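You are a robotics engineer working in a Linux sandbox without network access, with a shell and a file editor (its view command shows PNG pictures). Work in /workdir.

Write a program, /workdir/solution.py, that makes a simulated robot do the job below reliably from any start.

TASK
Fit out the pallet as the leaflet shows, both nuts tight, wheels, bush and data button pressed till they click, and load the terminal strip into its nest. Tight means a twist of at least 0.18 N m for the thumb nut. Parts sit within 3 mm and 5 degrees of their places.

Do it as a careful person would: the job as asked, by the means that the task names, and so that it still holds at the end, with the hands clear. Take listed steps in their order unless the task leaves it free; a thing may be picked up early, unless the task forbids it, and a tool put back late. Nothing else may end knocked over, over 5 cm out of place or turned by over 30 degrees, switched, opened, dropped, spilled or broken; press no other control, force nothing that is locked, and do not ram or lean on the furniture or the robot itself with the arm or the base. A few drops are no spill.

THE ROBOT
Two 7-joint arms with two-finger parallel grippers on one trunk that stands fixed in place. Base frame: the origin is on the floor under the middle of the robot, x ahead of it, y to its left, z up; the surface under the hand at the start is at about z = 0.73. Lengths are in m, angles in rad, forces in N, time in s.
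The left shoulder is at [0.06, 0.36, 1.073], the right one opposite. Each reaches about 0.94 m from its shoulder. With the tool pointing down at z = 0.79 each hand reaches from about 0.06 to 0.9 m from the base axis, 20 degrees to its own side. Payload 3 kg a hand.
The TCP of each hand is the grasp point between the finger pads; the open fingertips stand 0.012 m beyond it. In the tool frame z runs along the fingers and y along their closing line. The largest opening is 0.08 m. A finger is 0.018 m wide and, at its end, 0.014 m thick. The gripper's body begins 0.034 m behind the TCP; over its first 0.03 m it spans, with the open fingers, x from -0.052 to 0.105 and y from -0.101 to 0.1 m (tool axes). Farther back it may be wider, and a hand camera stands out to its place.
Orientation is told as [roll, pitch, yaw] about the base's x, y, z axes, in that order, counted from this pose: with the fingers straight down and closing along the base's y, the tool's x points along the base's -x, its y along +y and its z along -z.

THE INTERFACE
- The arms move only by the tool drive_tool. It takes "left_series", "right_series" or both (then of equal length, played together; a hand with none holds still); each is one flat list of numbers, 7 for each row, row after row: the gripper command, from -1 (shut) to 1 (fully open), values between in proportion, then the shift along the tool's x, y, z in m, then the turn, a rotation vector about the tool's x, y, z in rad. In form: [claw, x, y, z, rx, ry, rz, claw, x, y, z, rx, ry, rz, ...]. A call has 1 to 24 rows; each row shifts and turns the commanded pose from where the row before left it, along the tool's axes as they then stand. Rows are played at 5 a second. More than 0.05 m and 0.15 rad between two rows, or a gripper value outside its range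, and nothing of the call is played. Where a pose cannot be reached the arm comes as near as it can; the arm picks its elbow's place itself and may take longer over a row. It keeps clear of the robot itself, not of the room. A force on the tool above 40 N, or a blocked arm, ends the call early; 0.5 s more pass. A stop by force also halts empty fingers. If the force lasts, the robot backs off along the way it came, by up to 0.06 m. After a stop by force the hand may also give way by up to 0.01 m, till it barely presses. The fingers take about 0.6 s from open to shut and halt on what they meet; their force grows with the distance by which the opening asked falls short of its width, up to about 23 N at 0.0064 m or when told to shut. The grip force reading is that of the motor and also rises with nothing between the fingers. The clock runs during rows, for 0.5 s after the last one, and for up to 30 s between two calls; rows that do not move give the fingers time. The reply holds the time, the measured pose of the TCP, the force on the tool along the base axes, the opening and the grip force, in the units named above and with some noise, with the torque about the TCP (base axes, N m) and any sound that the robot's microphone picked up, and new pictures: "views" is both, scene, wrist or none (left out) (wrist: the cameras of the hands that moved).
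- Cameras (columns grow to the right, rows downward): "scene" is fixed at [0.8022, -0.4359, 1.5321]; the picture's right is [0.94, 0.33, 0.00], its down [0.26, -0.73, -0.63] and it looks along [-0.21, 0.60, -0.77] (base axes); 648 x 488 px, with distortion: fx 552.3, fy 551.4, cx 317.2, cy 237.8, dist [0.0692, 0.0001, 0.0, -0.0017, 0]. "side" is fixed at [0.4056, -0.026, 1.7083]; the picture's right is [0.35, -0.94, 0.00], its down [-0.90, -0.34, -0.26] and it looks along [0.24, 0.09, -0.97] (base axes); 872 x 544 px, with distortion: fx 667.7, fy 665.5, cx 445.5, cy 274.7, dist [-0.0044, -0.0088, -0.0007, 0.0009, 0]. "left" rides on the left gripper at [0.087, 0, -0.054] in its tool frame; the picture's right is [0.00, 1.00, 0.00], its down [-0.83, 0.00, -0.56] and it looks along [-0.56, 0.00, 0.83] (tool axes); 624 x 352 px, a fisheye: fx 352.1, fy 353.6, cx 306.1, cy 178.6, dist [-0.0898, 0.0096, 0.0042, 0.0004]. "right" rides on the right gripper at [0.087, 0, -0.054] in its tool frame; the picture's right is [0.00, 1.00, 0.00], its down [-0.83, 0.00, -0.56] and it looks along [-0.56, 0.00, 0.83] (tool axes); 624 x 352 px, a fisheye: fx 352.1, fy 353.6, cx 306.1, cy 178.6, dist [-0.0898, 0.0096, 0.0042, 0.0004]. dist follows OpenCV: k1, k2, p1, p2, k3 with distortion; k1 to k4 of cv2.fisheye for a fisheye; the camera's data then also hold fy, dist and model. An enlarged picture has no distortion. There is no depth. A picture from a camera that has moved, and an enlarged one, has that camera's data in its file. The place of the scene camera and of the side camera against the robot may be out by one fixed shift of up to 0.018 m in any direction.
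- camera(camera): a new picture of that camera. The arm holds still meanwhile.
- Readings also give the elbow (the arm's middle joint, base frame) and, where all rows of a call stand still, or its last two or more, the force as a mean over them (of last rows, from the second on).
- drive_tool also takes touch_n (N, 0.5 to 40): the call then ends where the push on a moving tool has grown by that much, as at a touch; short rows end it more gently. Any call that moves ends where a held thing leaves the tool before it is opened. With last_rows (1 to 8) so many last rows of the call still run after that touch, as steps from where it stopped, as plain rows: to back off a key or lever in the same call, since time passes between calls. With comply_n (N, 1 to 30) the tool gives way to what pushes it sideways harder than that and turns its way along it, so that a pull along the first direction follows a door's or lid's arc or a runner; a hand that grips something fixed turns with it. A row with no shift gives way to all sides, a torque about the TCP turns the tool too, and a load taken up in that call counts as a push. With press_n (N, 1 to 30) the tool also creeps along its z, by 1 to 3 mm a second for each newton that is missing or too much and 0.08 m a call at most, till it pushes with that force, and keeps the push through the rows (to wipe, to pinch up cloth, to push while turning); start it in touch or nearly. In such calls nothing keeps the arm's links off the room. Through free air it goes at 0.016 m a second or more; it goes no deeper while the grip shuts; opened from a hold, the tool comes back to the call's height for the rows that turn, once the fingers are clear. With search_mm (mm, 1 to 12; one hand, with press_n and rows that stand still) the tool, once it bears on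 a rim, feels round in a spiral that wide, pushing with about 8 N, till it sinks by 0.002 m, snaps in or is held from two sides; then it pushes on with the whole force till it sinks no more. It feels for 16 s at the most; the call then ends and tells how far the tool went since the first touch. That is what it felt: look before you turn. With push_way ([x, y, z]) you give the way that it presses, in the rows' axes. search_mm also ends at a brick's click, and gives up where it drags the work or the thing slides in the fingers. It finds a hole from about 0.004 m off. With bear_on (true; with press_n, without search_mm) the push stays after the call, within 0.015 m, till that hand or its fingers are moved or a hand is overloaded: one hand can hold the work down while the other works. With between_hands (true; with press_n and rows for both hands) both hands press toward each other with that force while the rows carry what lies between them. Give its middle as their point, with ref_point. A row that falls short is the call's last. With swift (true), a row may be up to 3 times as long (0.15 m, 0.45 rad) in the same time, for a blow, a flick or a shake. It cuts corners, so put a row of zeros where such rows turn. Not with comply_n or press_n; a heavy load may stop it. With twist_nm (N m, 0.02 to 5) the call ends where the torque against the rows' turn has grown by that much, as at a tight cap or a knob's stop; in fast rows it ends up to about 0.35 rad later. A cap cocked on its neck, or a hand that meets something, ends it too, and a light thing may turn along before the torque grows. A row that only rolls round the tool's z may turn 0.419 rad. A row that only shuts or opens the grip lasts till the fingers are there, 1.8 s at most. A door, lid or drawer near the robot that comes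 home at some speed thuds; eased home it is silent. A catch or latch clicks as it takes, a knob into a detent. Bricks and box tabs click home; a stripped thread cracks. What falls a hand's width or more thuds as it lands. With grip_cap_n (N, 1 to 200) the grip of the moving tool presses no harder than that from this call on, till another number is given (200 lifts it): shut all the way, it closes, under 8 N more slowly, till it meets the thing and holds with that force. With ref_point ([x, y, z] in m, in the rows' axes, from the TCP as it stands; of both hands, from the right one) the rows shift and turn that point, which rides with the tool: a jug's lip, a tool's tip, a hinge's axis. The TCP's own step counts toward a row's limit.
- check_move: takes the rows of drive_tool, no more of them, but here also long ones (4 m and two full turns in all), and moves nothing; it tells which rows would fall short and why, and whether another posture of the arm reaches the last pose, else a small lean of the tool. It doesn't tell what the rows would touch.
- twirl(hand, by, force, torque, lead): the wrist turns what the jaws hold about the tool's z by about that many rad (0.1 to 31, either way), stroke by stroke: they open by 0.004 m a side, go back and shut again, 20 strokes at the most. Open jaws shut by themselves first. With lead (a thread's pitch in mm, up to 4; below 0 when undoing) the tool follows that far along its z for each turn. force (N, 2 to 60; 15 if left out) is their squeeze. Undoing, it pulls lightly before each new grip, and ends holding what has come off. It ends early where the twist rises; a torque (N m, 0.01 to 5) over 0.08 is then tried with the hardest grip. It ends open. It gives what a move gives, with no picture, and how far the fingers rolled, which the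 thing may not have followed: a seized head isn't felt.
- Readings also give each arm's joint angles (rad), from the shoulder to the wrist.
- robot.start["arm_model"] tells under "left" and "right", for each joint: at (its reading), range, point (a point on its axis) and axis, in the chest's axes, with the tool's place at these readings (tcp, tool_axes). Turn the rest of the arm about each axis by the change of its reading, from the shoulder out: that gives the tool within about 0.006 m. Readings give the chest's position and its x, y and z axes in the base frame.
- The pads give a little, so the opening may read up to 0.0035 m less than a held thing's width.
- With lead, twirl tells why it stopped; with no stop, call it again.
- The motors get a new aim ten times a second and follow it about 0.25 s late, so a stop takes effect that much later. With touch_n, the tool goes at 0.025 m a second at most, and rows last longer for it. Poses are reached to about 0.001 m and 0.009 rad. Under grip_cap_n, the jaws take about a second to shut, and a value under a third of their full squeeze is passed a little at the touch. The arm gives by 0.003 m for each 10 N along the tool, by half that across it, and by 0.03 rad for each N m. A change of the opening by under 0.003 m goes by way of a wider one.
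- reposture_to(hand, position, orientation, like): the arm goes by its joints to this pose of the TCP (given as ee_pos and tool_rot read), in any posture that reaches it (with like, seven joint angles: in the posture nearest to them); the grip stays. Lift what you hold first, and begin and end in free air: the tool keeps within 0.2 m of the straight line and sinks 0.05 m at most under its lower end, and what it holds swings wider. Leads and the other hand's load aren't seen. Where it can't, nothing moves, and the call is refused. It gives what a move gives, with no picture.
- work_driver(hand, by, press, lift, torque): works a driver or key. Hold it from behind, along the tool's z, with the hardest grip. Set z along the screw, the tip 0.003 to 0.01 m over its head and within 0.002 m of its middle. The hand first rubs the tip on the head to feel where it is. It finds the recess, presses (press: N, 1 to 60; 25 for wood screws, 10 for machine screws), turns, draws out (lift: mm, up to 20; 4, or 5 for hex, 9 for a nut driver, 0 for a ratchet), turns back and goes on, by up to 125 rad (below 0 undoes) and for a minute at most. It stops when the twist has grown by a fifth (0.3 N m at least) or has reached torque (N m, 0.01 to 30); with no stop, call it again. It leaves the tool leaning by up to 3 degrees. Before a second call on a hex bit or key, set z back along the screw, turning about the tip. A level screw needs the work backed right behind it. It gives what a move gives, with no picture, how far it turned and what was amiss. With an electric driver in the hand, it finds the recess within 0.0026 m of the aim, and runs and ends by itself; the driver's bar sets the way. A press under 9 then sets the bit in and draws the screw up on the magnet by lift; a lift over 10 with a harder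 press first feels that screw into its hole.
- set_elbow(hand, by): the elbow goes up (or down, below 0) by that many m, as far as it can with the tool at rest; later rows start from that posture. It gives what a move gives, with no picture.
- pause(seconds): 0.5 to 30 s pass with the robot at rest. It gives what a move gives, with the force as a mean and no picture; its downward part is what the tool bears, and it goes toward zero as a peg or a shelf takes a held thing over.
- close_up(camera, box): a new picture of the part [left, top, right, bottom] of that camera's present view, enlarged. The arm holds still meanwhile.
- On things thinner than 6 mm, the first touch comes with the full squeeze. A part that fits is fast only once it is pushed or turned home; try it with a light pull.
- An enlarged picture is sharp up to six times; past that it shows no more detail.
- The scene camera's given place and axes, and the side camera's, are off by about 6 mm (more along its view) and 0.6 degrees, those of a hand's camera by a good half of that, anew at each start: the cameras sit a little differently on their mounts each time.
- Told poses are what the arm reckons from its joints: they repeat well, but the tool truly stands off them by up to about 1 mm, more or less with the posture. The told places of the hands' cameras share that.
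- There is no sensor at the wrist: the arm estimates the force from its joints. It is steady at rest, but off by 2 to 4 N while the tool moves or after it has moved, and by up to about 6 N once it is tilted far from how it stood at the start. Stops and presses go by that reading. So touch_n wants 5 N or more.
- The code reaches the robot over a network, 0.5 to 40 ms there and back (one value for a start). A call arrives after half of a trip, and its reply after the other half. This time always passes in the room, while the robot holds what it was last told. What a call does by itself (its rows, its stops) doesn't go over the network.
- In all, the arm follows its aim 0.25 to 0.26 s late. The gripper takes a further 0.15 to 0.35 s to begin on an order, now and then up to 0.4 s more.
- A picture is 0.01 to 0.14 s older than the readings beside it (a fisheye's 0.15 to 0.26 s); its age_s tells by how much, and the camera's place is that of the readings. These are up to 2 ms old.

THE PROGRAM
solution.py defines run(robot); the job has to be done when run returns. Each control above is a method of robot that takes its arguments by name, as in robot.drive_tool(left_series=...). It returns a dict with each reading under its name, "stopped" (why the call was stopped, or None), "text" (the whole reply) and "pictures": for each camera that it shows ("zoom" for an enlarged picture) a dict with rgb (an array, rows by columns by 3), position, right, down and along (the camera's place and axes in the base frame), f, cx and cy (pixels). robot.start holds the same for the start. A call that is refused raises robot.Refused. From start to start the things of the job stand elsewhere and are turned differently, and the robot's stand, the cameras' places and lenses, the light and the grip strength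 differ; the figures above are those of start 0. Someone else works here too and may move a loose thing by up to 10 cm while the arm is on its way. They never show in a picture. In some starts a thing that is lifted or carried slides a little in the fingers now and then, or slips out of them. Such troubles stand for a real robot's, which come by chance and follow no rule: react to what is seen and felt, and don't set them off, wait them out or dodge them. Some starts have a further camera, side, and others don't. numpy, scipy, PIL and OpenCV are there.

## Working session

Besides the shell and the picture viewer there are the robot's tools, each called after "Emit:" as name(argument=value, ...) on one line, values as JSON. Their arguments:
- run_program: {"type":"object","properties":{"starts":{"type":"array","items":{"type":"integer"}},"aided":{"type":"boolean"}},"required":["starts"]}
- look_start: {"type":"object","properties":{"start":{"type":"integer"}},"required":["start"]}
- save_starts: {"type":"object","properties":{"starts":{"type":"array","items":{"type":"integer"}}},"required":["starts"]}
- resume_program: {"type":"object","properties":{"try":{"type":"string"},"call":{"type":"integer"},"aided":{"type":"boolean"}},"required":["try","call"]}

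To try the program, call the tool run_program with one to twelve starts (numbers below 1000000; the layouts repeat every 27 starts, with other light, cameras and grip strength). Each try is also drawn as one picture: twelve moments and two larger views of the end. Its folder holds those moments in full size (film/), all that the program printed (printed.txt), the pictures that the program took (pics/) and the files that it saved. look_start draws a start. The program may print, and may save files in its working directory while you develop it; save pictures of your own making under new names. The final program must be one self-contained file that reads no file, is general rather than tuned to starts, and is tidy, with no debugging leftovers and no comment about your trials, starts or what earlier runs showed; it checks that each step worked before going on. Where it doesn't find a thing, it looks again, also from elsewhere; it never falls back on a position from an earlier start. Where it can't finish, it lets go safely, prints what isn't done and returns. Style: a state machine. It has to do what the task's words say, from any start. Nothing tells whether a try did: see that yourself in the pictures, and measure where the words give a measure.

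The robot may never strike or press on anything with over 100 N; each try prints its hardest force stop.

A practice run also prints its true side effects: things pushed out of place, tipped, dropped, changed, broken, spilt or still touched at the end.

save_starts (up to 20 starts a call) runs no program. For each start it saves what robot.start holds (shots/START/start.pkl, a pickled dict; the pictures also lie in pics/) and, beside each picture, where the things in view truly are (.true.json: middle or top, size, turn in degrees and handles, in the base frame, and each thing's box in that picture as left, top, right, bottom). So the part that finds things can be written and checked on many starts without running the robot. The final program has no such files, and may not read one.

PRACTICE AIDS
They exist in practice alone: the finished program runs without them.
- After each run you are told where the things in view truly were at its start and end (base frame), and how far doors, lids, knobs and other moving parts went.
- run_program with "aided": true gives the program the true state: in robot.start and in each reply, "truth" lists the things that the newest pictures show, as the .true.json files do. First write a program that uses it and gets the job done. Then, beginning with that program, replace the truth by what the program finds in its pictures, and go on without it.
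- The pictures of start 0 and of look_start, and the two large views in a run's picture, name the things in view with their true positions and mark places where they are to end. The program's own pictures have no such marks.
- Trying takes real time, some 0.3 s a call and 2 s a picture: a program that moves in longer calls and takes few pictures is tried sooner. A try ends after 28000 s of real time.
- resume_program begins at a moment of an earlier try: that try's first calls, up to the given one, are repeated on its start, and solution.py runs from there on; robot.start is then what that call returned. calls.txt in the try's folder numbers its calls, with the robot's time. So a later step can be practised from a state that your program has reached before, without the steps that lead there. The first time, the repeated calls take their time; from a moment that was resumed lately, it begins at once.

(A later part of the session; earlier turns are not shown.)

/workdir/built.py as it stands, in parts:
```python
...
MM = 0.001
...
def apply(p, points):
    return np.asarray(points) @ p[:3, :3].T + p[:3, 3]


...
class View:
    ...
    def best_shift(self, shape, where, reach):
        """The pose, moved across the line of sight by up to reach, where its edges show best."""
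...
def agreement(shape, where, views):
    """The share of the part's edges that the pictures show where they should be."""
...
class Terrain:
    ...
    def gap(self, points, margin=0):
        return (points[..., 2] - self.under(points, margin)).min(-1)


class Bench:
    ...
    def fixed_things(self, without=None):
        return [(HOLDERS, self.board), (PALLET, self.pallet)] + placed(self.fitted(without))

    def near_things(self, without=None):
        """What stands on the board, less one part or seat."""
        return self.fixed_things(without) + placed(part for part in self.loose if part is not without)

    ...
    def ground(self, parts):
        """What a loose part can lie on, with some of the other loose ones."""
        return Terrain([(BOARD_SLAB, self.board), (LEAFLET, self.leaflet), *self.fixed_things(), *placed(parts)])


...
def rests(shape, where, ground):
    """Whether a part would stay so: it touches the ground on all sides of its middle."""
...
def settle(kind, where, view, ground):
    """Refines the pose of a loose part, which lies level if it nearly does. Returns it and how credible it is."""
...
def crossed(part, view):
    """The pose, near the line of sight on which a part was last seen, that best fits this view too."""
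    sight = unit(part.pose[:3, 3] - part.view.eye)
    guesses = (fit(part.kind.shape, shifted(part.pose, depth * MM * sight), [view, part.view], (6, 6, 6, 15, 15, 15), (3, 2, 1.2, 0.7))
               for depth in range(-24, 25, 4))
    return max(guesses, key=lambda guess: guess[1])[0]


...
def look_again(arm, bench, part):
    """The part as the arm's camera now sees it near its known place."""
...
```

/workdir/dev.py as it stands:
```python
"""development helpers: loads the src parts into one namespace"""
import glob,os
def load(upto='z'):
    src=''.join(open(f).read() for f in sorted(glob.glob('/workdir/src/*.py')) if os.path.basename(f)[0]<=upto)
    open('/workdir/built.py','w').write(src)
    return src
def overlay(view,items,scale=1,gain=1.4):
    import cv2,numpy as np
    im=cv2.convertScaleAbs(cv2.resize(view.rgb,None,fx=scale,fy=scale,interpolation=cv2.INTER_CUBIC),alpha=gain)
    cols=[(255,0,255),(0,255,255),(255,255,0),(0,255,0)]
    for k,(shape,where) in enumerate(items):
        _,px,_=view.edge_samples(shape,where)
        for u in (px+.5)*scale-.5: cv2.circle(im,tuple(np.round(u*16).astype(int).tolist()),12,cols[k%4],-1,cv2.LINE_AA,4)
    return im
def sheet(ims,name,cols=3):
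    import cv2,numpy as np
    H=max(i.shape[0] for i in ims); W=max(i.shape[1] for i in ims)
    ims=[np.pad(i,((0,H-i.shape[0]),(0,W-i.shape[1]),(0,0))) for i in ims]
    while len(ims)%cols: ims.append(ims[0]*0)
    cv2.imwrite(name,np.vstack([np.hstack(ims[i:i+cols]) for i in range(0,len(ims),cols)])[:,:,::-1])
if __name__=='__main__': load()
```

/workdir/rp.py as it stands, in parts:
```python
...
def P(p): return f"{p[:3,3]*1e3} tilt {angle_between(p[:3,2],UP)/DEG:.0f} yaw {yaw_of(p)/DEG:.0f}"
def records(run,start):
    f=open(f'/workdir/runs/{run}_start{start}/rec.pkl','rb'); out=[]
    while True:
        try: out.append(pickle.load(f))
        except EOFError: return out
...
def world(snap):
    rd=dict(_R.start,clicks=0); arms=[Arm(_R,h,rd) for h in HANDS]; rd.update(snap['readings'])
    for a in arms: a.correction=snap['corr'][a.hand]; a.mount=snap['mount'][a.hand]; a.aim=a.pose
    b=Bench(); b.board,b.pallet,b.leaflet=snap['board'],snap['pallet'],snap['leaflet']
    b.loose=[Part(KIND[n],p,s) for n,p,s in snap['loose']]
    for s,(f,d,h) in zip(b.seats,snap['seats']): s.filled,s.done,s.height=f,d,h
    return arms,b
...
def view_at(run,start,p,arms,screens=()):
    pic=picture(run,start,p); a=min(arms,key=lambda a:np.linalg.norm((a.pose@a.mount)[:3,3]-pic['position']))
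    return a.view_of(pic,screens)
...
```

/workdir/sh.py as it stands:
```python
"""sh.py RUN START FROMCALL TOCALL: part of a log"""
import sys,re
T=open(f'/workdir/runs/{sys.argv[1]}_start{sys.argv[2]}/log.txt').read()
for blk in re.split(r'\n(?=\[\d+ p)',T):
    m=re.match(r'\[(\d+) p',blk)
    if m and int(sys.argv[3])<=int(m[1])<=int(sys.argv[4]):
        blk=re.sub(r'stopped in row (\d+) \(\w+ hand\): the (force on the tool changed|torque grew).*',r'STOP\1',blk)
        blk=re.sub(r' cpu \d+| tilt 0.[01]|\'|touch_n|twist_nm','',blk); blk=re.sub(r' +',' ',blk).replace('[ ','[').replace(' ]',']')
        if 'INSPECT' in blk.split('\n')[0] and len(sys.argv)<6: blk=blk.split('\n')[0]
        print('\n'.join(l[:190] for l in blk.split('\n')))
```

```bash
cd /workdir && cat src/g_planning.py
```

```text
# ---------------------------------------------------------------- planning grips and ways

PAD_POINT, PAD_TIP, PAD_HALF = 6, 12.5, 9  # mm: the point of the pad that takes a part, its end, its half width
PICK_PLAYS, RELEASE_PLAY = (5, 2), 2.5     # mm between each open finger and the part
PRESS_OPENING = 10                         # mm: leaves room for a post between the fingertips
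LEAST_SPARE_REACH = 0.012
ROLL_MARGIN = 0.45
RELAY_COST = 5


# The hand's body, the box on its back, the camera with its bracket, and the last link, in the tool frame.
HAND_SKIN = np.vstack([box_skin((-20, -101, -90), (20, 101, -34), 14), box_skin((-52, -42, -95), (-24, 42, -42), 14),
                       box_skin((20, -15, -95), (75, 15, -66), 15), box_skin((70, -24, -72), (98, 24, -49), 14),
                       box_skin((80, -24, -100), (112, 24, -74), 16), box_skin((-40, -40, -230), (40, 40, -100), 40)])
WRIST_SKIN = 0.07 * unit(np.array([p for p in itertools.product((-1, 0, 1), repeat=3) if any(p)], float))


@cache
def finger_skin(width, play):
    """The room that the fingers take between holding that width and standing off it by play."""
    one = np.vstack([box_skin((-half, width / 2, near), (half, width / 2 + play + thickness, far), 4 if far > 10 else 7)
                     for near, far, thickness, half in FINGER_SECTIONS])
    return np.vstack([one, one * [1, -1, 1]])


def carried(poses, points):
    """The points of the tool frame for each of many poses."""
    return points @ poses[:, :3, :3].transpose(0, 2, 1) + poses[:, None, :3, 3]


def pose_costs(arm, poses, terrain, fingers):
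    """How awkward each tool pose is; infinite if it is out of reach or would hit something."""
    slant = np.abs(poses[:, 2, 1])
    costs = np.where((slant < 0.5) & (poses[:, 2, 2] < -0.45), 5 * slant, np.inf)
    left = np.flatnonzero(np.isfinite(costs))
    spare, roll, wrist = arm.posture(poses[left])
    low, high = arm.roll_range
    possible = (spare > LEAST_SPARE_REACH) & (roll > low + ROLL_MARGIN) & (roll < high - ROLL_MARGIN)
    costs[left] += np.where(possible, 60 * np.maximum(0.035 - spare, 0) + 0.25 * np.abs(roll), np.inf)
    left, wrist = left[possible], wrist[possible]
    body = np.minimum(terrain.gap(carried(poses[left], HAND_SKIN), 7), terrain.gap(wrist[:, None] + WRIST_SKIN, 7))
    costs[left] += np.where(body < 3 * MM, np.inf, np.maximum(1.5 - body / 0.01, 0))
    left = np.flatnonzero(np.isfinite(costs))
    points = carried(poses[left], fingers)
    for margin, penalty in ((1, np.inf), (3, 2), (6, 0.7)):
        costs[left] += np.where(terrain.gap(points, margin) < 0.4 * MM, penalty, 0)
    return costs


def crowding(points, terrain):
    """How short of room a part would be with its points at each of many places; 100 or more off the bare board."""
    near = sum(penalty * (terrain.under(points, margin).max(-1) > BOARD_TOP + MM) for margin, penalty in ((8, 100), (18, 2), (30, 1)))
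    return near + 100 * (terrain.under(points, -8).min(-1) < BOARD_TOP - MM)


def touching(point):
    """Tool poses that put the fingertips on a point from above, and a cost for each."""
    yaws, leans = np.array(list(itertools.product(range(0, 360, 15), (0, -12, 12, -24, 24)))).T
    tips = [pose((-np.sign(lean) * PAD_HALF * MM, 0, -PAD_TIP * MM)) for lean in leans]
    return np.array([pose(point, tool_rotation(yaw * DEG, lean * DEG)) for yaw, lean in zip(yaws, leans)]) @ tips, np.abs(leans) / 12


@dataclass
class Grip:
    """The tool's pose in a part's frame, and the width in mm that it then holds."""
    tool: np.ndarray
    width: float
    cost: float = 0.0
    onset: np.ndarray = None  # the tool's pose as it shuts, if that tips the part
    firm: bool = True         # good enough to fit the part with


def pad_depth(lean):
    """How far in mm the lowest corner of a leaning finger lies under its pad's point."""
    return (PAD_TIP - PAD_POINT) * math.cos(lean) + PAD_HALF * abs(math.sin(lean))


def grip_pose(point, yaw, lean):
    """The tool's pose that has its pad's point at that point, given in mm."""
    rotation = tool_rotation(yaw, lean)
    return pose((np.array(point) - PAD_POINT * rotation[:, 2]) * MM, rotation)


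def plain_grips(kind):
    """Grips across a part. Those that lean far serve where it lies on its side."""
    leans = {sign * lean for lean in (0, 10, 20, 30, 35, 40, 45, 50, 55, 60, 70, 80, 90) for sign in (-1, 1)}
    shifts = {NEST: (0, -20, 20, -40, 40), STRIP: (0, -12, 12)}.get(kind, (0,))
    sides = [(yaw, kind.width) for yaw in ((90, -90) if kind.spins == 1 else (90,))] + [(0, 26)] * (kind is FLAG)
    for (yaw, width), lean, shift, lift in itertools.product(sides, sorted(leans), shifts, (0, 2.5)):
        if abs(lean) > 30 and (kind is NEST or shift):
            continue
        toward_hand = unit(square_to(-tool_rotation(yaw * DEG, lean * DEG)[:, 2], UP))
        when_lying = max(0, pad_depth((90 - abs(lean)) * DEG) + 1.3 - kind.width / 2) if abs(lean) >= 30 else 0
        for offset in {0, when_lying}:
            point = offset * toward_hand + [0, shift, kind.floor + 2 + pad_depth(lean * DEG) + lift]
            cost = abs(lean) / 12 + abs(shift) / 25 + lift / 2 + offset / 2 + 3 * (width != kind.width)
            yield Grip(grip_pose(point, yaw * DEG, lean * DEG), width, cost)


def reaching_grips(kind):
    """Grips that get at the strip or the nest where no plain one does: tipped over, or by a wall of the pocket."""
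    if kind is STRIP:
        choices = [(0, 30, 0.5, tip) for tip in (-12, 12)]
    else:
        choices = [(x, width, 3, tip * np.sign(x)) for x, width in ((-25.25, 5.5), (18.25, 19.5)) for tip in (0, 6, 11)]
    for (x, width, floor, tip), yaw, shift, lean in itertools.product(choices, (90, -90), (0, -22, 22), (0, -15, 15)):
        if kind is STRIP or not lean:
            tool = grip_pose((x, shift, floor + pad_depth(lean * DEG)), yaw * DEG, lean * DEG)
            pivot = pose(np.array([x - np.sign(tip) * width / 2 * (kind is NEST), 0, floor]) * MM)
            onset = pivot @ pose(rotation=about_y(tip * DEG)) @ inverse(pivot) @ tool
            yield Grip(tool, width, 4 + abs(tip) / 5 + abs(shift) / 22 + abs(lean) / 12, onset, firm=False)


def lengthwise_grips(kind):
    """Grips from end to end of a round part that lies on its side."""
    heights = kind.shape.skin[:, 2] / MM
    least = max(0, pad_depth(0) + 1.3 - kind.width / 2)
    for side, rise in itertools.product((-1, 1), {least, max(least, 4)}):
        point = np.array([rise, 0, (heights.max() + heights.min()) / 2])
        tool = pose(point * MM, about_y(90 * DEG)) @ grip_pose((0, 0, 0), side * 90 * DEG, 0)
        yield Grip(tool, np.ptp(heights), 5 + (rise - least) / 2, firm=False)


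def overturned_grips(kind):
    """Grips for a part that has fallen badly: upside down, askew or on edge."""
    heights = kind.shape.skin[:, 2] / MM
    if not kind.reversible and kind is not NEST:
        upside_down = pose((0, 0, (heights.max() + kind.floor) * MM), about_y(math.pi))
        yield from (Grip(upside_down @ grip.tool, grip.width, grip.cost + 1, firm=False) for grip in plain_grips(kind))
    if kind.spins == ROUND:
        for lean, (along, back) in itertools.product(range(0, 360, 15), ((0, 0), (0, 4), (-5, 2), (5, 2))):
            tool = grip_pose((0, 0, 0), 90 * DEG, lean * DEG) @ pose(np.array([along, 0, -back]) * MM)
            yield Grip(tool, kind.width, 8 + (abs(along) + back) / 3, firm=False)
    else:
        leans = range(-30, 31, 15) if kind is NEST else range(-50, 51, 5)
        for side, yaw, lean in itertools.product((-90, 90), (-90, 90), leans):
            tool = grip_pose((0, 0, kind.width / 2 - 9), yaw * DEG, lean * DEG)
            yield Grip(pose(rotation=about_y(side * DEG)) @ tool, np.ptp(heights), 6 + abs(lean) / 12, firm=False)


@cache
def grips_of(kind):
    """The ways to hold a part, the plainest first."""
    grips = list(plain_grips(kind))
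    if kind is not FLAG:
        grips += [*(lengthwise_grips if kind.spins == ROUND else reaching_grips)(kind), *overturned_grips(kind)]
    return sorted(grips, key=lambda grip: grip.cost)


def spun(kind, poses):
    """Each of the poses in all the turns that leave the part looking the same."""
    spins = np.array([pose(rotation=about_z(2 * math.pi * index / kind.spins)) for index in range(kind.spins)])
    return (np.array(poses)[:, None] @ spins).reshape(-1, 4, 4)


def alike(kind, a, b):
    """Whether two poses of a part would do equally well or badly."""
    if kind.spins != ROUND:
        return turn_between(spun(kind, [a]), b).min() < 0.1
    return angle_between(a[:3, 2], b[:3, 2]) < 0.1 and (distance(a, b) < 0.05 or a[2, 2] < 0.5)


def turn_between(poses, other):
    return np.arccos(np.clip(((poses[:, :3, :3] * other[:3, :3]).sum((1, 2)) - 1) / 2, -1, 1))


@dataclass
class Move:
    """One arm takes a part with a grip and brings it to a target: its seat or a free spot."""
    arm: Arm
    part: Part
    grip: Grip
    pick: np.ndarray
    target: np.ndarray
    cost: float
    play: float
    seat: Seat = None


@dataclass
class Drag:
    """One arm bears on a part with its shut fingertips, from that pose, and shifts them sideways."""
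    arm: Arm
    part: Part
    start: np.ndarray
    shift: np.ndarray
    cost: float
    seat = None


class Planner:
    """Chooses arms, grips and places. The more doubt, the more it strays from its first choice."""

    def __init__(self, arms, bench):
        self.arms, self.bench = arms, bench
        self.doubt = 0.0
        self.failed = []  # tool poses that could not be got to
        self.play = PICK_PLAYS[0]
        self.chance = np.random.default_rng(0)

    def best(self, arm, poses, terrain, fingers, turned_from, extra=0.0):
        """The cost and the index of the best of some tool poses."""
        costs = pose_costs(arm, poses, terrain, fingers) + extra + 0.5 * turn_between(poses, turned_from)
        costs += self.doubt * self.chance.random(len(costs))
        for failed in self.failed:
            costs += 8 * ((np.linalg.norm(poses[:, :3, 3] - failed[:3, 3], axis=1) < 0.012) & (turn_between(poses, failed) < 0.35))
        return costs.min(), costs.argmin()

    def allows(self, arm, tool, width):
        """Whether the arm can let go of something that wide at that pose."""
        return np.isfinite(pose_costs(arm, tool[None], self.bench.terrain(), finger_skin(width, RELEASE_PLAY))[0])

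    def placing(self, arm, kind, grip, terrain, targets, turned_from):
        """The cost of bringing a held part to the best of the (pose, cost) targets, and that pose."""
        poses = spun(kind, [where for where, _ in targets])
        cost, index = self.best(arm, poses @ grip.tool, terrain, finger_skin(grip.width, RELEASE_PLAY), turned_from,
                                np.repeat([cost for _, cost in targets], kind.spins))
        return cost, poses[index]

    def moving(self, part, targets, terrain, seat=None):
        """The best way to take the part to one of the targets in one grip, or None."""
        ends = [part.pose, part.pose @ END_OVER_END][:1 + part.kind.reversible]
        best, poses = None, spun(part.kind, ends)
        for grip, arm in itertools.product(grips_of(part.kind), self.arms):
            if not targets or (best and grip.cost >= best.cost):
                break
            picks = poses @ (grip.tool if grip.onset is None else grip.onset)
            if seat and not grip.firm or picks[:, 2, 2].min() > -0.45:
                continue
            cost, index = self.best(arm, picks, terrain, finger_skin(grip.width, self.play), arm.aim)
            cost += grip.cost + 0.6 * (distance(arm.aim, arm.home) < 0.02)
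            if cost < (best.cost if best else np.inf):
                more, target = self.placing(arm, part.kind, grip, terrain, targets, picks[index])
                if cost + more < (best.cost if best else np.inf):
                    best = Move(arm, part, grip, picks[index], target, cost + more, self.play, seat)
        return best

    def fitting(self, part, seat, terrain):
        return self.moving(part, [(seat.on(self.bench.pallet), 0)], terrain, seat)

    def free_spots(self, part, rotations, keep_clear=()):
        """Poses at which the part could stand on the board with room round it, each with a cost."""
        bench, spots = self.bench, []
        terrain = bench.terrain(part, keep_clear)
        grid = apply(bench.board, np.array(list(itertools.product(range(-105, 106, 21), range(-280, 281, 28), [0]))) * MM)
        far = np.max([np.linalg.norm((grid - arm.shoulder)[:, :2], axis=1) for arm in self.arms], 0)
        for rotation in rotations:
            skin = part.kind.shape.skin @ rotation.T
            costs = crowding(grid[:, None] + skin, terrain) + 8 * np.maximum(far - 0.72, 0)
            costs += np.linalg.norm(grid - part.pose[:3, 3], axis=1)
            spots += [(pose(grid[index] - skin[:, 2].min() * UP, rotation), costs[index])
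                      for index in np.argsort(costs)[:30] if costs[index] < 100]
        return spots

    def upright_spots(self, part, keep_clear=()):
        if part.kind in (DOWEL, FLAG):
            return self.empty_holders(part)
        yaws = (0,) if part.kind.spins == ROUND else np.arange(0, 360 / part.kind.spins, 45)
        return self.free_spots(part, [about_z(yaw * DEG) for yaw in yaws], keep_clear)

    def empty_holders(self, part):
        taken = [other.pose for other in self.bench.loose if other is not part]
        return [(where, 0) for kind, where in self.bench.holders()
                if kind is part.kind and all(distance(where, other) > 0.012 for other in taken)
                ] + [(part.pose, -1)] * self.bench.in_holder(part)

    def stopovers(self, part, keep_clear):
        """Lists of targets for a part that cannot go to its seat at once, the most helpful list first."""
        yield self.upright_spots(part, keep_clear)
        turns = [about_z(yaw * DEG) for yaw in range(0, 360, 30)]
        if part.kind.rights_itself and part.tilt > 30 * DEG:
            tilt = about_x(part.kind.rights_itself * DEG)
            yield [(where, cost + 2) for where, cost in self.free_spots(part, [t @ tilt for t in turns], keep_clear)[::3]]
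        if part.tilt > 40 * DEG and part.kind is not NEST:
            on_side = about_y(90 * DEG) if part.kind is FLAG else about_x(90 * DEG)
            yield [(where, cost + 5) for where, cost in self.free_spots(part, [t @ on_side for t in turns], keep_clear)[::3]]

    def relaying(self, part, seat, terrain, keep_clear=(), twice=False):
        """A move to a free spot from which the part gets on to the seat, if there is one, at once or by another; or None."""
        for spots in self.stopovers(part, keep_clear):
            for _ in range(8):
                move = self.moving(part, spots, terrain)
                if not move:
                    break
                there = Part(part.kind, levelled(move.target))
                onward = seat and (self.relaying if twice else self.fitting)(there, seat, terrain)
                if onward or not seat:
                    move.cost += RELAY_COST + (onward.cost if onward else 0)
                    return move
                spots = [(where, cost) for where, cost in spots if not alike(part.kind, where, move.target)]
        return None

    def fetching(self, part, seat, keep_clear=()):
        """The first move of the best way to get the part into the seat or, with no seat, out of the way."""
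        terrain = self.bench.terrain(part)
        for twice, self.play in itertools.product((False, True), PICK_PLAYS):
            moves = [seat and self.fitting(part, seat, terrain)]
            if not moves[0] or moves[0].cost > RELAY_COST + 3:
                moves.append(self.relaying(part, seat, terrain, keep_clear, twice))
            if any(moves):
                return min(filter(None, moves), key=lambda move: move.cost)
        return None

    def freeing(self, part):
        """For a part that has no way to its seat: a move to a place with more room, else a drag, else None."""
        terrain, level = self.bench.terrain(part), levelled(part.pose)
        if crowding(apply(part.pose, part.kind.shape.skin), terrain) > 1:
            spots = self.free_spots(part, [about_z(yaw * DEG) @ level[:3, :3] for yaw in range(0, 360, 45)])
            for self.play in PICK_PLAYS:
                if move := self.moving(part, spots[::2], terrain):
                    return move
        elif abs(level[2, 2]) > 0.5:
            return None
        return min(self.drags(part, terrain), key=lambda drag: drag.cost, default=None)

    def drags(self, part, terrain):
        """Ways to slide a part off what it leans on, or to topple one that stands on edge onto its foot."""
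        kind, points = part.kind, apply(part.pose, part.kind.shape.cloud)
        own, middle, sunk = Terrain(placed([part])), points.mean(0), min(terrain.gap(points, -1), 0)
        for heading, length in itertools.product(range(0, 360, 15), (0.025, 0.045, 0.065)):
            way = about_z(heading * DEG)[:, 0]
            path = points + np.outer(np.arange(length, 0, -4 * MM), way)[:, None]
            overturns = abs(part.pose[2, 2]) < 0.5 and not kind.reversible and way @ part.pose[:3, 2] > -0.7
            off_table = apply(inverse(self.bench.board), path[0].mean(0))[0] < (20 - TABLE_AHEAD) * MM
            if terrain.gap(path, -1).min() < sunk - 2 * MM or off_table or overturns and kind.large:
                continue
            covered = [terrain.under(path[0], margin) > BOARD_TOP + MM for margin in (0, 3, 8, 18)]
            cost = 30 * length + 5 * overturns + 20 * covered[0].mean() + 2 * np.any(covered, 1).sum()
            spot = middle + way * 0.6 * ((points - middle) @ way).max() * (not is_level(part.pose, 15))
            spot[2] = points[np.linalg.norm((points - spot)[:, :2], axis=1) < 10 * MM, 2].max(initial=0)
            starts, extra = touching(spot)
            extra[own.gap(carried(starts, HAND_SKIN), 5) < 3 * MM] = np.inf
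            for arm in self.arms:
                at_end = pose_costs(arm, pose(length * way) @ starts, terrain, finger_skin(0, 0))
                more, index = self.best(arm, starts, terrain, finger_skin(0, 0), arm.aim, 3 * extra + at_end)
                if np.isfinite(more):
                    yield Drag(arm, part, starts[index], length * way, cost + more / 3)

    def pairing(self, parts, seats):
        """Pairs of part and seat that make the least work in all: first a part in the way, then the easiest."""
        costs, self.play = np.zeros((len(parts), len(seats))), PICK_PLAYS[0]
        for row, part in enumerate(parts if costs.size > 1 else []):
            terrain = self.bench.terrain(part)
            moves = (self.fitting(part, seat, terrain) for seat in seats)
            costs[row] = [min(move.cost if move else np.inf, RELAY_COST + 6) for move in moves]
        pairs = sorted(zip(*linear_sum_assignment(costs)), key=lambda pair: costs[pair] - 50 * self.bench.on_pallet(parts[pair[0]]))
        return [(parts[row], seats[column]) for row, column in pairs]

    def pressing(self, seat):
        """The arm and the tool's pose that put the fingertips on top of the part in a seat."""
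        top = raised(seat.on(self.bench.pallet), seat.kind.shape.skin[:, 2].max())[:3, 3]
        terrain, (poses, extra) = self.bench.terrain(seat), touching(top)
        (cost, index), arm = min(((self.best(arm, poses, terrain, finger_skin(PRESS_OPENING, 0), arm.aim, extra), arm)
                                  for arm in self.arms), key=lambda choice: choice[0])
        if not np.isfinite(cost):
            raise Mishap(f"no finger gets at the top of the {seat.kind.name}")
        return arm, poses[index]

    def viewpoint(self, arm, point, reach, turn_by):
        """A pose from which the arm's camera sees the point, as near to that distance and turn as may be."""
        choices = list(itertools.product((1, 1.15, 1.3), (1, 0.7, 0.4, 0), (0, 10, 20, 30)))
        poses = np.array([arm.looking_at(point, reach * farther, tool_rotation(arm.bearing(point) + turn_by * share, lean * DEG))
                          for farther, share, lean in choices])
        extra = np.array([5 * farther - 4 * share + lean / 20 for farther, share, lean in choices])
        costs = pose_costs(arm, poses, self.bench.terrain(), finger_skin(80, 0)) + extra
        return poses[costs.argmin()] if np.isfinite(costs.min()) else None

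    def pallet_pull(self, spare):
        """How far the pallet has to come nearer for all its seats to be reached with that much to spare."""
        def reached(seat, pallet):
            point, lean = seat.on(pallet)[:3, 3], {NUT: 0, NEST: 3, STRIP: 3}.get(seat.kind, 18) * DEG
            return any(arm.posture(pose(point, tool_rotation(arm.bearing(point), share * lean))[None])[0] > spare
                       for arm in self.arms for share in (0, 1))

        pulls = np.arange(0, 0.1, 0.005)
        return next((pull for pull in pulls if all(reached(seat, shifted(self.bench.pallet, [-pull, 0, 0]))
                                                   for seat in self.bench.seats)), pulls[-1])

    def post_grip(self, arm):
        """A grip on the pallet's front post on the arm's own side that leaves room for the other hand."""
        pallet, (x, y) = self.bench.pallet, POSTS[2]
        choices = list(itertools.product(range(60, 121, 15), (0, 10, 20, 30)))
        poses = np.array([pallet @ grip_pose((x, y * arm.side, 4.5 + pad_depth(lean * DEG)), -arm.side * yaw * DEG, lean * DEG)
                          for yaw, lean in choices])
        own_side = (arm.side * carried(inverse(pallet) @ poses, HAND_SKIN)[..., 1]).min(1) > 0.012
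        terrain = Terrain([thing for thing in self.bench.things() if thing[0] is not PALLET])
        extra = np.where(own_side, [abs(yaw - 90) / 20 + lean / 30 for yaw, lean in choices], np.inf)
        cost, index = self.best(arm, poses, terrain, finger_skin(8, 8), arm.aim, extra)
        return poses[index] if np.isfinite(cost) else None


def route(arm, goal, terrain, load=None):
    """Waypoints to the goal that lift the hand and its load, given as points in the tool frame, over all things."""
    fine = arm.way(goal, np.linspace(0, 1, 9))
    swept = sum(np.linalg.norm(difference(a, b)[3:]) for a, b in zip(fine, fine[1:]))
    count = max(1, math.ceil(max(distance(arm.aim, goal) / (0.85 * LONGEST_SHIFT), swept / (0.95 * LONGEST_TURN))))
    fine = arm.way(goal, np.linspace(0, 1, 3 * count + 1))
    points = np.vstack([HAND_SKIN, finger_skin(round(arm.opening / MM / 4) * 4, 10), *([] if load is None else [load])])
    heights = fine[:, 2, 3] + np.maximum(0.012 - terrain.gap(carried(fine, points), 7), 0)
    heights = np.minimum(np.maximum.accumulate(heights), np.maximum.accumulate(heights[::-1])[::-1])
    lifts = [(heights - fine[:, 2, 3])[max(index - 2, 0):index + 3].max() for index in range(0, len(fine), 3)]
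    waypoints = [raised(waypoint, lift) for waypoint, lift in zip(fine[::3], lifts)]
    return waypoints[int(lifts[0] < MM):] + [goal] * int(lifts[-1] > 0)
```

```bash
cd /workdir && python sh.py 035 328 145 345 | cut -c1-170
```

```text
[145 p47] 0s DROP
 MISHAP DROPPED dowel 3/5 at [756.5 125.6 817.6] yaw -90.0
[145 p47] 209s RECOVER
[145 p47] 209s INSPECT
[147 p48] 211s SURVEY
 p53 identify: nest 0.93 [820.4 295.9 747.5] yaw -172.1 from [821.5 294.6]
 p54 identify: bush 0.89 [656.7 -66.5 740.7] tilt 0.8 yaw 0.0 from [657.1 -65.]
 p55 identify: wheel 0.76 [693.5 -109. 745.4] yaw 0.0 from [695.1 -115.]
 p56 identify: wheel 0.97 [653.1 148.8 735.7] yaw 0.0 from [652.1 151.]
 p57 identify: wheel 0.98 [678.6 333.2 748.6] tilt 0.5 yaw 0.0 from [680.1 332.]
 p58 identify: wheel 0.94 [674.7 379.2 742.1] tilt 31.8 yaw 176.8 from [674.1 380.]
 p59 identify: wheel 0.43 [675.6 275.7 753.] tilt 58.9 yaw 94.5 from [682.1 273.]
 p60 identify: wheel 0.35 [676.9 301.6 754.] tilt 59.5 yaw 93.2 from [683.1 299.]
 p63 identify: terminal strip 0.81 [866.3 -148.6 748.2] yaw -126.6 from [869.1 -152.1]
 p64 identify: thumb nut 0.90 [702.6 -204.5 749.9] yaw 0.0 from [703.8 -210.4]
 p65 identify: thumb nut 0.86 [849.2 -231.7 749.9] yaw 0.0 from [852.8 -237.4]
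 p66 identify: data button 0.85 [755.2 -277.9 743.8] yaw 0.0 from [754.8 -279.4]
 p67 identify: wheel 0.97 [693.5 -107.6 746.] yaw 0.0 from [693.8 -110.4]
 [172] ELBOW left [8.8 36.1 139.8] -> [8.7 35.5 139.8] dq 0.027 dp [-0.2 0.1 0.2] t 240.4 
 [173] ELBOW left [8.7 35.5 139.8] -> [8.6 34.9 139.8] dq 0.054 dp [-0.3 -0.1 0.1] t 241.3 
 wheel [678.6 333.2 748.6] tilt 0.5 yaw 0.0 0.98
 wheel [693.5 -107.6 746.] yaw 0.0 0.97
 wheel [653.1 148.8 735.7] yaw 0.0 0.97
 wheel [674.7 379.2 742.1] tilt 31.8 yaw 176.8 0.94
 nest [820.4 295.9 747.5] yaw -172.1 0.93
 dowel [794.9 195.2 758.] tilt 0.2 yaw -0.0 0.93
 thumb nut [702.6 -204.5 749.9] yaw 0.0 0.90
 bush [656.7 -66.5 740.7] tilt 0.8 yaw 0.0 0.89
 thumb nut [849.2 -231.7 749.9] yaw 0.0 0.86
 data button [755.2 -277.9 743.8] yaw 0.0 0.85
 terminal strip [866.3 -148.6 748.2] yaw -126.6 0.81
 flag [799.9 -80.2 757.] tilt 0.7 yaw 0.0 0.76
 board [798.6 59.1 740.] yaw -0.0 pallet [750.8 60.4 757.3] yaw 0.2 leaflet [949. 76.9 730.] yaw 0.8
[178 p69] 247s SEARCH
 p72 stray_spots: 
 p73 identify: dowel 0.69 [805.3 177.3 744.] tilt 90.0 yaw 142.5 from [798.6 170.1]
 wheel [678.6 333.2 748.6] tilt 0.5 yaw 0.0 0.98
 wheel [693.5 -107.6 746.] yaw 0.0 0.97
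 wheel [653.1 148.8 735.7] yaw 0.0 0.97
 wheel [674.7 379.2 742.1] tilt 31.8 yaw 176.8 0.94
 nest [820.4 295.9 747.5] yaw -172.1 0.93
 dowel [794.9 195.2 758.] tilt 0.2 yaw -0.0 0.93
 thumb nut [702.6 -204.5 749.9] yaw 0.0 0.90
 bush [656.7 -66.5 740.7] tilt 0.8 yaw 0.0 0.89
 thumb nut [849.2 -231.7 749.9] yaw 0.0 0.86
 data button [755.2 -277.9 743.8] yaw 0.0 0.85
 terminal strip [866.3 -148.6 748.2] yaw -126.6 0.81
 flag [799.9 -80.2 757.] tilt 0.7 yaw 0.0 0.76
 dowel [805.3 177.3 744.] tilt 90.0 yaw 142.5 0.69
[186 p73] 255s CHOOSE
 dowel [794.9 195.2 758.] tilt 0.2 yaw -0.0 left -> (18.5, 30) cost 0.8 w 8.0 play 5 lean 0/0
[186 p73] 255s APPROACH
 p74 look_again: 0.95 [0.5 0.1 -0.] [0.2 0.1 -0.]
[188 p74] 260s GRASP
 [190] l {: 9} [795.4 194.7 769.7] F[-0.6 0.2 -0.5] Tz 0.01 op 18.1 
[192 p74] 266s CARRY
 p75 measure_held: [0.2 -0.1 0.1] [-0.1 0.5 0.] op 7.2 gf 27.2
 p76 measure_pallet: [750.9 60.5 757.5] yaw 0.1 0.81
 target [769.3 90.5 765.9] yaw -105.1 tool z goal 777.8
[195 p76] 268s INSERT
 [197] l {: 6} [769.2 90.4 777.7] F[2.6 1.3 1.] Tz 0.06 op 7.2 STOP6
[199 p76] 274s CHECK
 p77 measure_pallet: [751.1 60.5 757.4] yaw 0.1 0.85
 p77 measure_seated: dowel 0.83 [0.2 -0.4 -0.1] [-0.2 0.4 -0.]
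[200 p77] 274s CHOOSE
 DRAG dowel [805.3 177.3 744.] tilt 90.0 yaw 142.5 left from [811.3 175.7 761.8] tilt 168.0 yaw 165.0 by [24.1 6.5 0.] cost 2.3
[200 p77] 274s DRAG
 [202] l {: 6} [811.8 175.5 762.2] F[-1.7 -0.2 0.9] Tz -0.03 op 0.0 STOP9
 [203] l {press_n: 7} [817.3 175.7 762.] F[-3.9 -1.2 7.4] Tz 0.07 op 0.0 
 [204] l {press_n: 7} [823.1 177. 762.] F[-2. -1.5 7.2] Tz -0.06 op 0.0 
 [205] l {press_n: 7} [829.9 178.2 761.9] F[-1.4 -0.9 7.2] Tz -0.07 op 0.0 
 [206] l {press_n: 7} [835.1 181.8 757.6] F[-0.2 1.3 0.1] Tz -0.03 op 0.0 
[207 p77] 287s INSPECT
[209 p78] 289s SURVEY
 p83 identify: nest 0.94 [820.1 296. 747.8] yaw -172.1 from [820.5 294.4]
 p84 identify: bush 0.89 [656.4 -66.7 740.6] tilt 0.7 yaw 0.0 from [656.3 -65.4]
 p85 identify: wheel 0.89 [692.8 -107.5 746.5] tilt 1.2 yaw -147.8 from [693.3 -114.4]
 p86 identify: wheel 0.96 [652.9 148.8 735.8] yaw 0.0 from [651.3 150.6]
 p87 identify: wheel 0.94 [674.6 379.2 742.2] tilt 31.7 yaw 176.7 from [673.3 379.6]
 p88 identify: wheel 0.96 [679. 333.2 745.8] yaw 0.0 from [679.3 331.6]
 p92 identify: terminal strip 0.79 [866.9 -148.7 748.3] yaw 53.4 from [868.7 -151.3]
 p93 identify: thumb nut 0.91 [702.8 -204.7 749.9] yaw 0.0 from [704.8 -210.6]
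 p94 identify: thumb nut 0.89 [849.7 -231.9 749.9] yaw 0.0 from [853.8 -237.6]
 p95 identify: data button 0.83 [755.6 -278.2 743.9] yaw 0.0 from [755.8 -279.6]
 p99 identify: terminal strip 0.99 [866.3 -149.3 747.3] yaw 53.5 from [867.5 -150.1]
 terminal strip [866.3 -149.3 747.3] yaw 53.5 0.99
 wheel [652.9 148.8 735.8] yaw 0.0 0.96
 wheel [679. 333.2 745.8] yaw 0.0 0.96
 wheel [674.6 379.2 742.2] tilt 31.7 yaw 176.7 0.94
 nest [820.1 296. 747.8] yaw -172.1 0.94
 thumb nut [702.8 -204.7 749.9] yaw 0.0 0.91
 thumb nut [849.7 -231.9 749.9] yaw 0.0 0.89
 wheel [692.8 -107.5 746.5] tilt 1.2 yaw -147.8 0.89
 bush [656.4 -66.7 740.6] tilt 0.7 yaw 0.0 0.89
 data button [755.6 -278.2 743.9] yaw 0.0 0.83
 flag [799.5 -80.3 757.] tilt 0.7 yaw -0.0 0.75
 board [798.1 59.1 740.] yaw -0.1 pallet [751. 60.4 757.5] yaw 0.2 leaflet [946.6 77.2 730.] yaw 0.3
[238 p99] 318s SEARCH
 p103 stray_spots: 
 p104 identify: dowel 0.89 [822.5 188.7 743.7] tilt 90.0 yaw 146.3 from [814.1 178.]
 terminal strip [866.3 -149.3 747.3] yaw 53.5 0.99
 wheel [652.9 148.8 735.8] yaw 0.0 0.96
 wheel [679. 333.2 745.8] yaw 0.0 0.96
 wheel [674.6 379.2 742.2] tilt 31.7 yaw 176.7 0.94
 nest [820.1 296. 747.8] yaw -172.1 0.94
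 thumb nut [702.8 -204.7 749.9] yaw 0.0 0.91
 thumb nut [849.7 -231.9 749.9] yaw 0.0 0.89
 wheel [692.8 -107.5 746.5] tilt 1.2 yaw -147.8 0.89
 dowel [822.5 188.7 743.7] tilt 90.0 yaw 146.3 0.89
 bush [656.4 -66.7 740.6] tilt 0.7 yaw 0.0 0.89
 data button [755.6 -278.2 743.9] yaw 0.0 0.83
 flag [799.5 -80.3 757.] tilt 0.7 yaw -0.0 0.75
[247 p104] 328s CHOOSE
 dowel [822.5 188.7 743.7] tilt 90.0 yaw 146.3 left -> spot [693.2 227.2 744.] tilt 90.0 yaw -60.0 cost 49.2 w 8.0 play 2 lean 0/0
[247 p104] 328s APPROACH
 p105 look_again: 0.93 [-0.8 0.2 0.3] [-0. 0. -0.2]
[250 p105] 340s GRASP
 [252] l {: 9} [826.2 195.6 754.] F[0.3 -0.9 0.4] Tz 0.04 op 12.0 
[254 p105] 346s CARRY
 p106 measure_held: [-1.5 0.1 0.6] [-0. -1.4 0.] op 6.8 gf 27.2
[256 p106] 348s SET_DOWN
 [258] l {: 6} [700. 230.6 753.7] F[0.1 -0.7 0.4] Tz -0.06 op 6.8 STOP7
 p107 look_again: 0.96 [-0.9 -0.6 -0.1] [-0. 0. -0.2]
[261 p107] 354s CHOOSE
 dowel [692.3 226.6 743.9] tilt 90.0 yaw -60.2 right -> spot [728.2 194.1 758.] yaw 89.9 cost 21.7 w 8.0 play 5 lean 30/60
[261 p107] 354s APPROACH
 p108 look_again: 0.92 [-3. -2.7 -0.9] [-3.8 6.7 0.2]
[267 p108] 365s CHOOSE
 dowel [689.3 223.8 743.] tilt 82.3 yaw -60.0 right -> (18.5, -30) cost 13.1 w 8.0 play 5 lean 32/50
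[267 p108] 365s APPROACH
 p109 look_again: 0.95 [-3.7 -1.9 1.1] [-1.3 2.3 0.]
[269 p109] 367s CHOOSE
 dowel [685.7 221.9 744.1] tilt 79.7 yaw -59.9 right -> (18.5, -30) cost 12.0 w 8.0 play 5 lean 30/50
[269 p109] 367s APPROACH
 p110 look_again: 0.87 [-2.1 -1.2 -0.3] [-2.4 4.2 0.3]
[271 p110] 369s GRASP
 [273] r {: 9} [675.1 215.9 760.2] F[0.1 -1.4 0.3] Tz 0.26 op 18.2 
 MISHAP the fingers missed the dowel
[274 p110] 374s RECOVER
[276 p110] 377s INSPECT
[282 p111] 387s SURVEY
 p116 identify: nest 0.94 [820.3 295.7 747.4] yaw -172.1 from [820.4 294.7]
 p117 identify: bush 0.89 [656.5 -66.7 740.8] tilt 0.9 yaw 177.6 from [656.4 -65.4]
 p118 identify: wheel 0.89 [693. -108. 746.2] tilt 1.3 yaw -153.8 from [693.4 -115.4]
 p119 identify: wheel 0.97 [652.9 148.8 735.8] yaw 0.0 from [651.4 150.6]
 p120 identify: wheel 0.94 [674.5 379.1 742.1] tilt 32.0 yaw 177.1 from [673.4 379.6]
 p121 identify: wheel 0.95 [679.1 333.1 745.8] yaw 0.0 from [679.4 331.6]
 p125 identify: terminal strip 0.79 [866.5 -148.7 748.3] yaw -126.6 from [867.8 -150.6]
 p126 identify: thumb nut 0.90 [702.6 -204.7 749.9] yaw 0.0 from [703.4 -209.4]
 p127 identify: thumb nut 0.86 [849.4 -231.9 749.9] yaw 0.0 from [852.4 -236.4]
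 p128 identify: data button 0.84 [755.3 -278.2 743.8] yaw 0.0 from [754.4 -278.4]
 p132 identify: terminal strip 0.99 [866.4 -149.1 747.7] yaw -126.5 from [868.3 -150.]
 terminal strip [866.4 -149.1 747.7] yaw -126.5 0.99
 wheel [652.9 148.8 735.8] yaw 0.0 0.97
 wheel [679.1 333.1 745.8] yaw 0.0 0.95
 nest [820.3 295.7 747.4] yaw -172.1 0.94
 wheel [674.5 379.1 742.1] tilt 32.0 yaw 177.1 0.94
 thumb nut [702.6 -204.7 749.9] yaw 0.0 0.90
 bush [656.5 -66.7 740.8] tilt 0.9 yaw 177.6 0.89
 wheel [693. -108. 746.2] tilt 1.3 yaw -153.8 0.89
 thumb nut [849.4 -231.9 749.9] yaw 0.0 0.86
 data button [755.3 -278.2 743.8] yaw 0.0 0.84
 flag [799.7 -80.4 757.] tilt 0.7 yaw 0.1 0.78
 board [798.2 59. 740.] yaw -0.0 pallet [751.2 60.3 757.5] yaw 0.2 leaflet [947.8 76.9 730.] yaw 0.5
[311 p132] 416s SEARCH
 p136 stray_spots: 
 p137 identify: dowel 0.91 [693. 226. 743.7] tilt 90.0 yaw 119.4 from [688.3 223.]
 terminal strip [866.4 -149.1 747.7] yaw -126.5 0.99
 wheel [652.9 148.8 735.8] yaw 0.0 0.97
 wheel [679.1 333.1 745.8] yaw 0.0 0.95
 nest [820.3 295.7 747.4] yaw -172.1 0.94
 wheel [674.5 379.1 742.1] tilt 32.0 yaw 177.1 0.94
 dowel [693. 226. 743.7] tilt 90.0 yaw 119.4 0.91
 thumb nut [702.6 -204.7 749.9] yaw 0.0 0.90
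 bush [656.5 -66.7 740.8] tilt 0.9 yaw 177.6 0.89
 wheel [693. -108. 746.2] tilt 1.3 yaw -153.8 0.89
 thumb nut [849.4 -231.9 749.9] yaw 0.0 0.86
 data button [755.3 -278.2 743.8] yaw 0.0 0.84
 flag [799.7 -80.4 757.] tilt 0.7 yaw 0.1 0.78
[320 p137] 425s CHOOSE
 dowel [693. 226. 743.7] tilt 90.0 yaw 119.4 left -> spot [728.4 194.1 758.] yaw 15.0 cost 20.1 w 8.0 play 5 lean 30/60
[320 p137] 425s APPROACH
 [321] ELBOW left [29.8 25.7 127.2] -> [30.4 27.2 127.1] dq 0.003 dp [0.2 -0.1 -0.1] t 428.6 
 [322] ELBOW left [30.4 27.2 127.1] -> [30.9 28.4 127.] dq 0.027 dp [0.3 0.2 -0.1] t 429.5 
 [323] ELBOW left [30.9 28.4 127.] -> [31.6 29.8 126.7] dq 0.038 dp [0. -0.2 -0.5] t 430.4 
 [324] ELBOW left [31.6 29.8 126.7] -> [32.4 31.9 126.] dq 0.003 dp [-0.4 0.2 -0.5] t 431.3 
 p138 look_again: 0.95 [-3.6 -1.5 -0.9] [-4.8 8.5 -0.4]
[327 p138] 435s CHOOSE
 dowel [689.4 224.5 742.8] tilt 80.3 yaw -61.0 right -> (18.5, -30) cost 13.7 w 8.0 play 5 lean 30/50
[327 p138] 435s APPROACH
 p139 look_again: 0.94 [-2.6 -2.3 0.5] [-0.6 1.4 0.7]
[333 p139] 445s CHOOSE
 dowel [686.8 222.1 743.3] tilt 78.8 yaw -60.2 right -> (18.5, -30) cost 11.5 w 8.0 play 5 lean 34/45
[333 p139] 445s APPROACH
 p140 look_again: 0.88 [-4.2 -2. 1.2] [-0.6 1.1 0.2]
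[335 p140] 448s CHOOSE
 dowel [682.6 220.1 744.5] tilt 77.6 yaw -60.0 right -> (18.5, -30) cost 10.7 w 8.0 play 5 lean 38/40
[335 p140] 448s APPROACH
 p141 look_again: 0.87 [1.4 0.6 -0.2] [1.3 -2.5 -0.4]
[337 p141] 450s GRASP
 [339] r {: 9} [673.2 214.5 759.2] F[1.2 -0.6 0.7] Tz 0.26 op 17.9 
 MISHAP the fingers missed the dowel
[340 p141] 454s RECOVER
[342 p141] 457s INSPECT
```

```bash
cd /workdir && cat > t28.py <<'EOF'
from rp import *
run,s=sys.argv[1],int(sys.argv[2]); R=records(run,s); ims=[]
for p in map(int,sys.argv[3:]):
  src=[]
  for i,(name,snap,args,res) in enumerate(R):
    if name=='identify': src.append((res[1][0][1],snap)); continue
    if name!='look_again': continue
    if snap['pics']+1!=p: src.append((res[2],dict(snap,la=1))); continue
    arms,b=world(snap); arm=[a for a in arms if a.hand==args[0][1]][0]; _,kn,pz,sc,idx=args[2]
    part=b.loose[idx]; kind=part.kind
    prev=[sn for q,sn in src if np.allclose(q,part.pose,atol=1e-6)]
    if prev: a2,b2=world(prev[-1]); part.view=view_at(run,s,prev[-1]['pics']+prev[-1].get('la',0),a2,b2.fixed_things())
    v=view_at(run,s,p,arms,b.near_things(part)); ground=b.ground(o for o in b.loose if o is not part)
    print(p,'prior',P(part.pose),part.score,agreement(kind.shape,part.pose,[v]),'truth',[t['centre'] for t in R[min(i+1,len(R)-1)][1]['truth'] if kind.name.split()[-1] in t['name']])
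    for st in [part.pose,v.best_shift(kind.shape,part.pose,6*MM)]+([crossed(part,v)] if prev else []):
        w,sc=settle(kind,st,v,ground); print('  ',P(st),'->',P(w),f'{sc:.2f} {agreement(kind.shape,w,[v]):.2f}',rests(kind.shape,w,ground),f'gap {ground.gap(apply(w,kind.shape.cloud),-1)*1e3:.1f}')
    arm.close_up=lambda *a:v; r=look_again(arm,b,part); print('   result',P(r.pose),r.score)
    ims+=[dev.overlay(v,[(kind.shape,part.pose)]),dev.overlay(v,[(kind.shape,r.pose)])]+([dev.overlay(part.view,[(kind.shape,part.pose)])] if prev else [])
dev.sheet([cv2.resize(i,(420,420)) for i in ims],'v/m.png',3)
EOF
export OMP_NUM_THREADS=1; python t28.py 035 328 108 138
```

```text
108 prior [692.3 226.6 743.9] tilt 90 yaw -60 1.0 0.28390136 truth [[0.692, 0.226, 0.744], [0.769, 0.09, 0.766]]
   [692.3 226.6 743.9] tilt 90 yaw -60 -> [692.1 225.3 743.9] tilt 90 yaw -60 0.86 0.86 True gap 0.1
   [691.8 225.1 741.6] tilt 90 yaw -60 -> [689.3 223.8 743. ] tilt 82 yaw -60 0.92 0.92 True gap -3.0
   [690.  225.1 745.9] tilt 77 yaw -60 -> [688.4 223.2 743.7] tilt 90 yaw 120 0.69 0.69 True gap -0.1
   result [689.3 223.8 743. ] tilt 82 yaw -60 0.9156714081764221
138 prior [693.  226.  743.7] tilt 90 yaw 119 0.9079903364181519 0.33499902 truth [[0.692, 0.226, 0.744], [0.769, 0.09, 0.766]]
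   [693.  226.  743.7] tilt 90 yaw 119 -> [692.5 226.4 744.1] tilt 90 yaw -60 0.88 0.88 True gap 0.3
   [692.8 226.4 743.7] tilt 90 yaw 119 -> [692.6 226.4 744. ] tilt 90 yaw -60 0.88 0.88 True gap 0.2
   [694.5 227.7 741.2] tilt 94 yaw 121 -> [689.4 224.5 742.8] tilt 80 yaw -61 0.95 0.95 True gap -3.7
   result [689.4 224.5 742.8] tilt 80 yaw -61 0.9511306285858154
```

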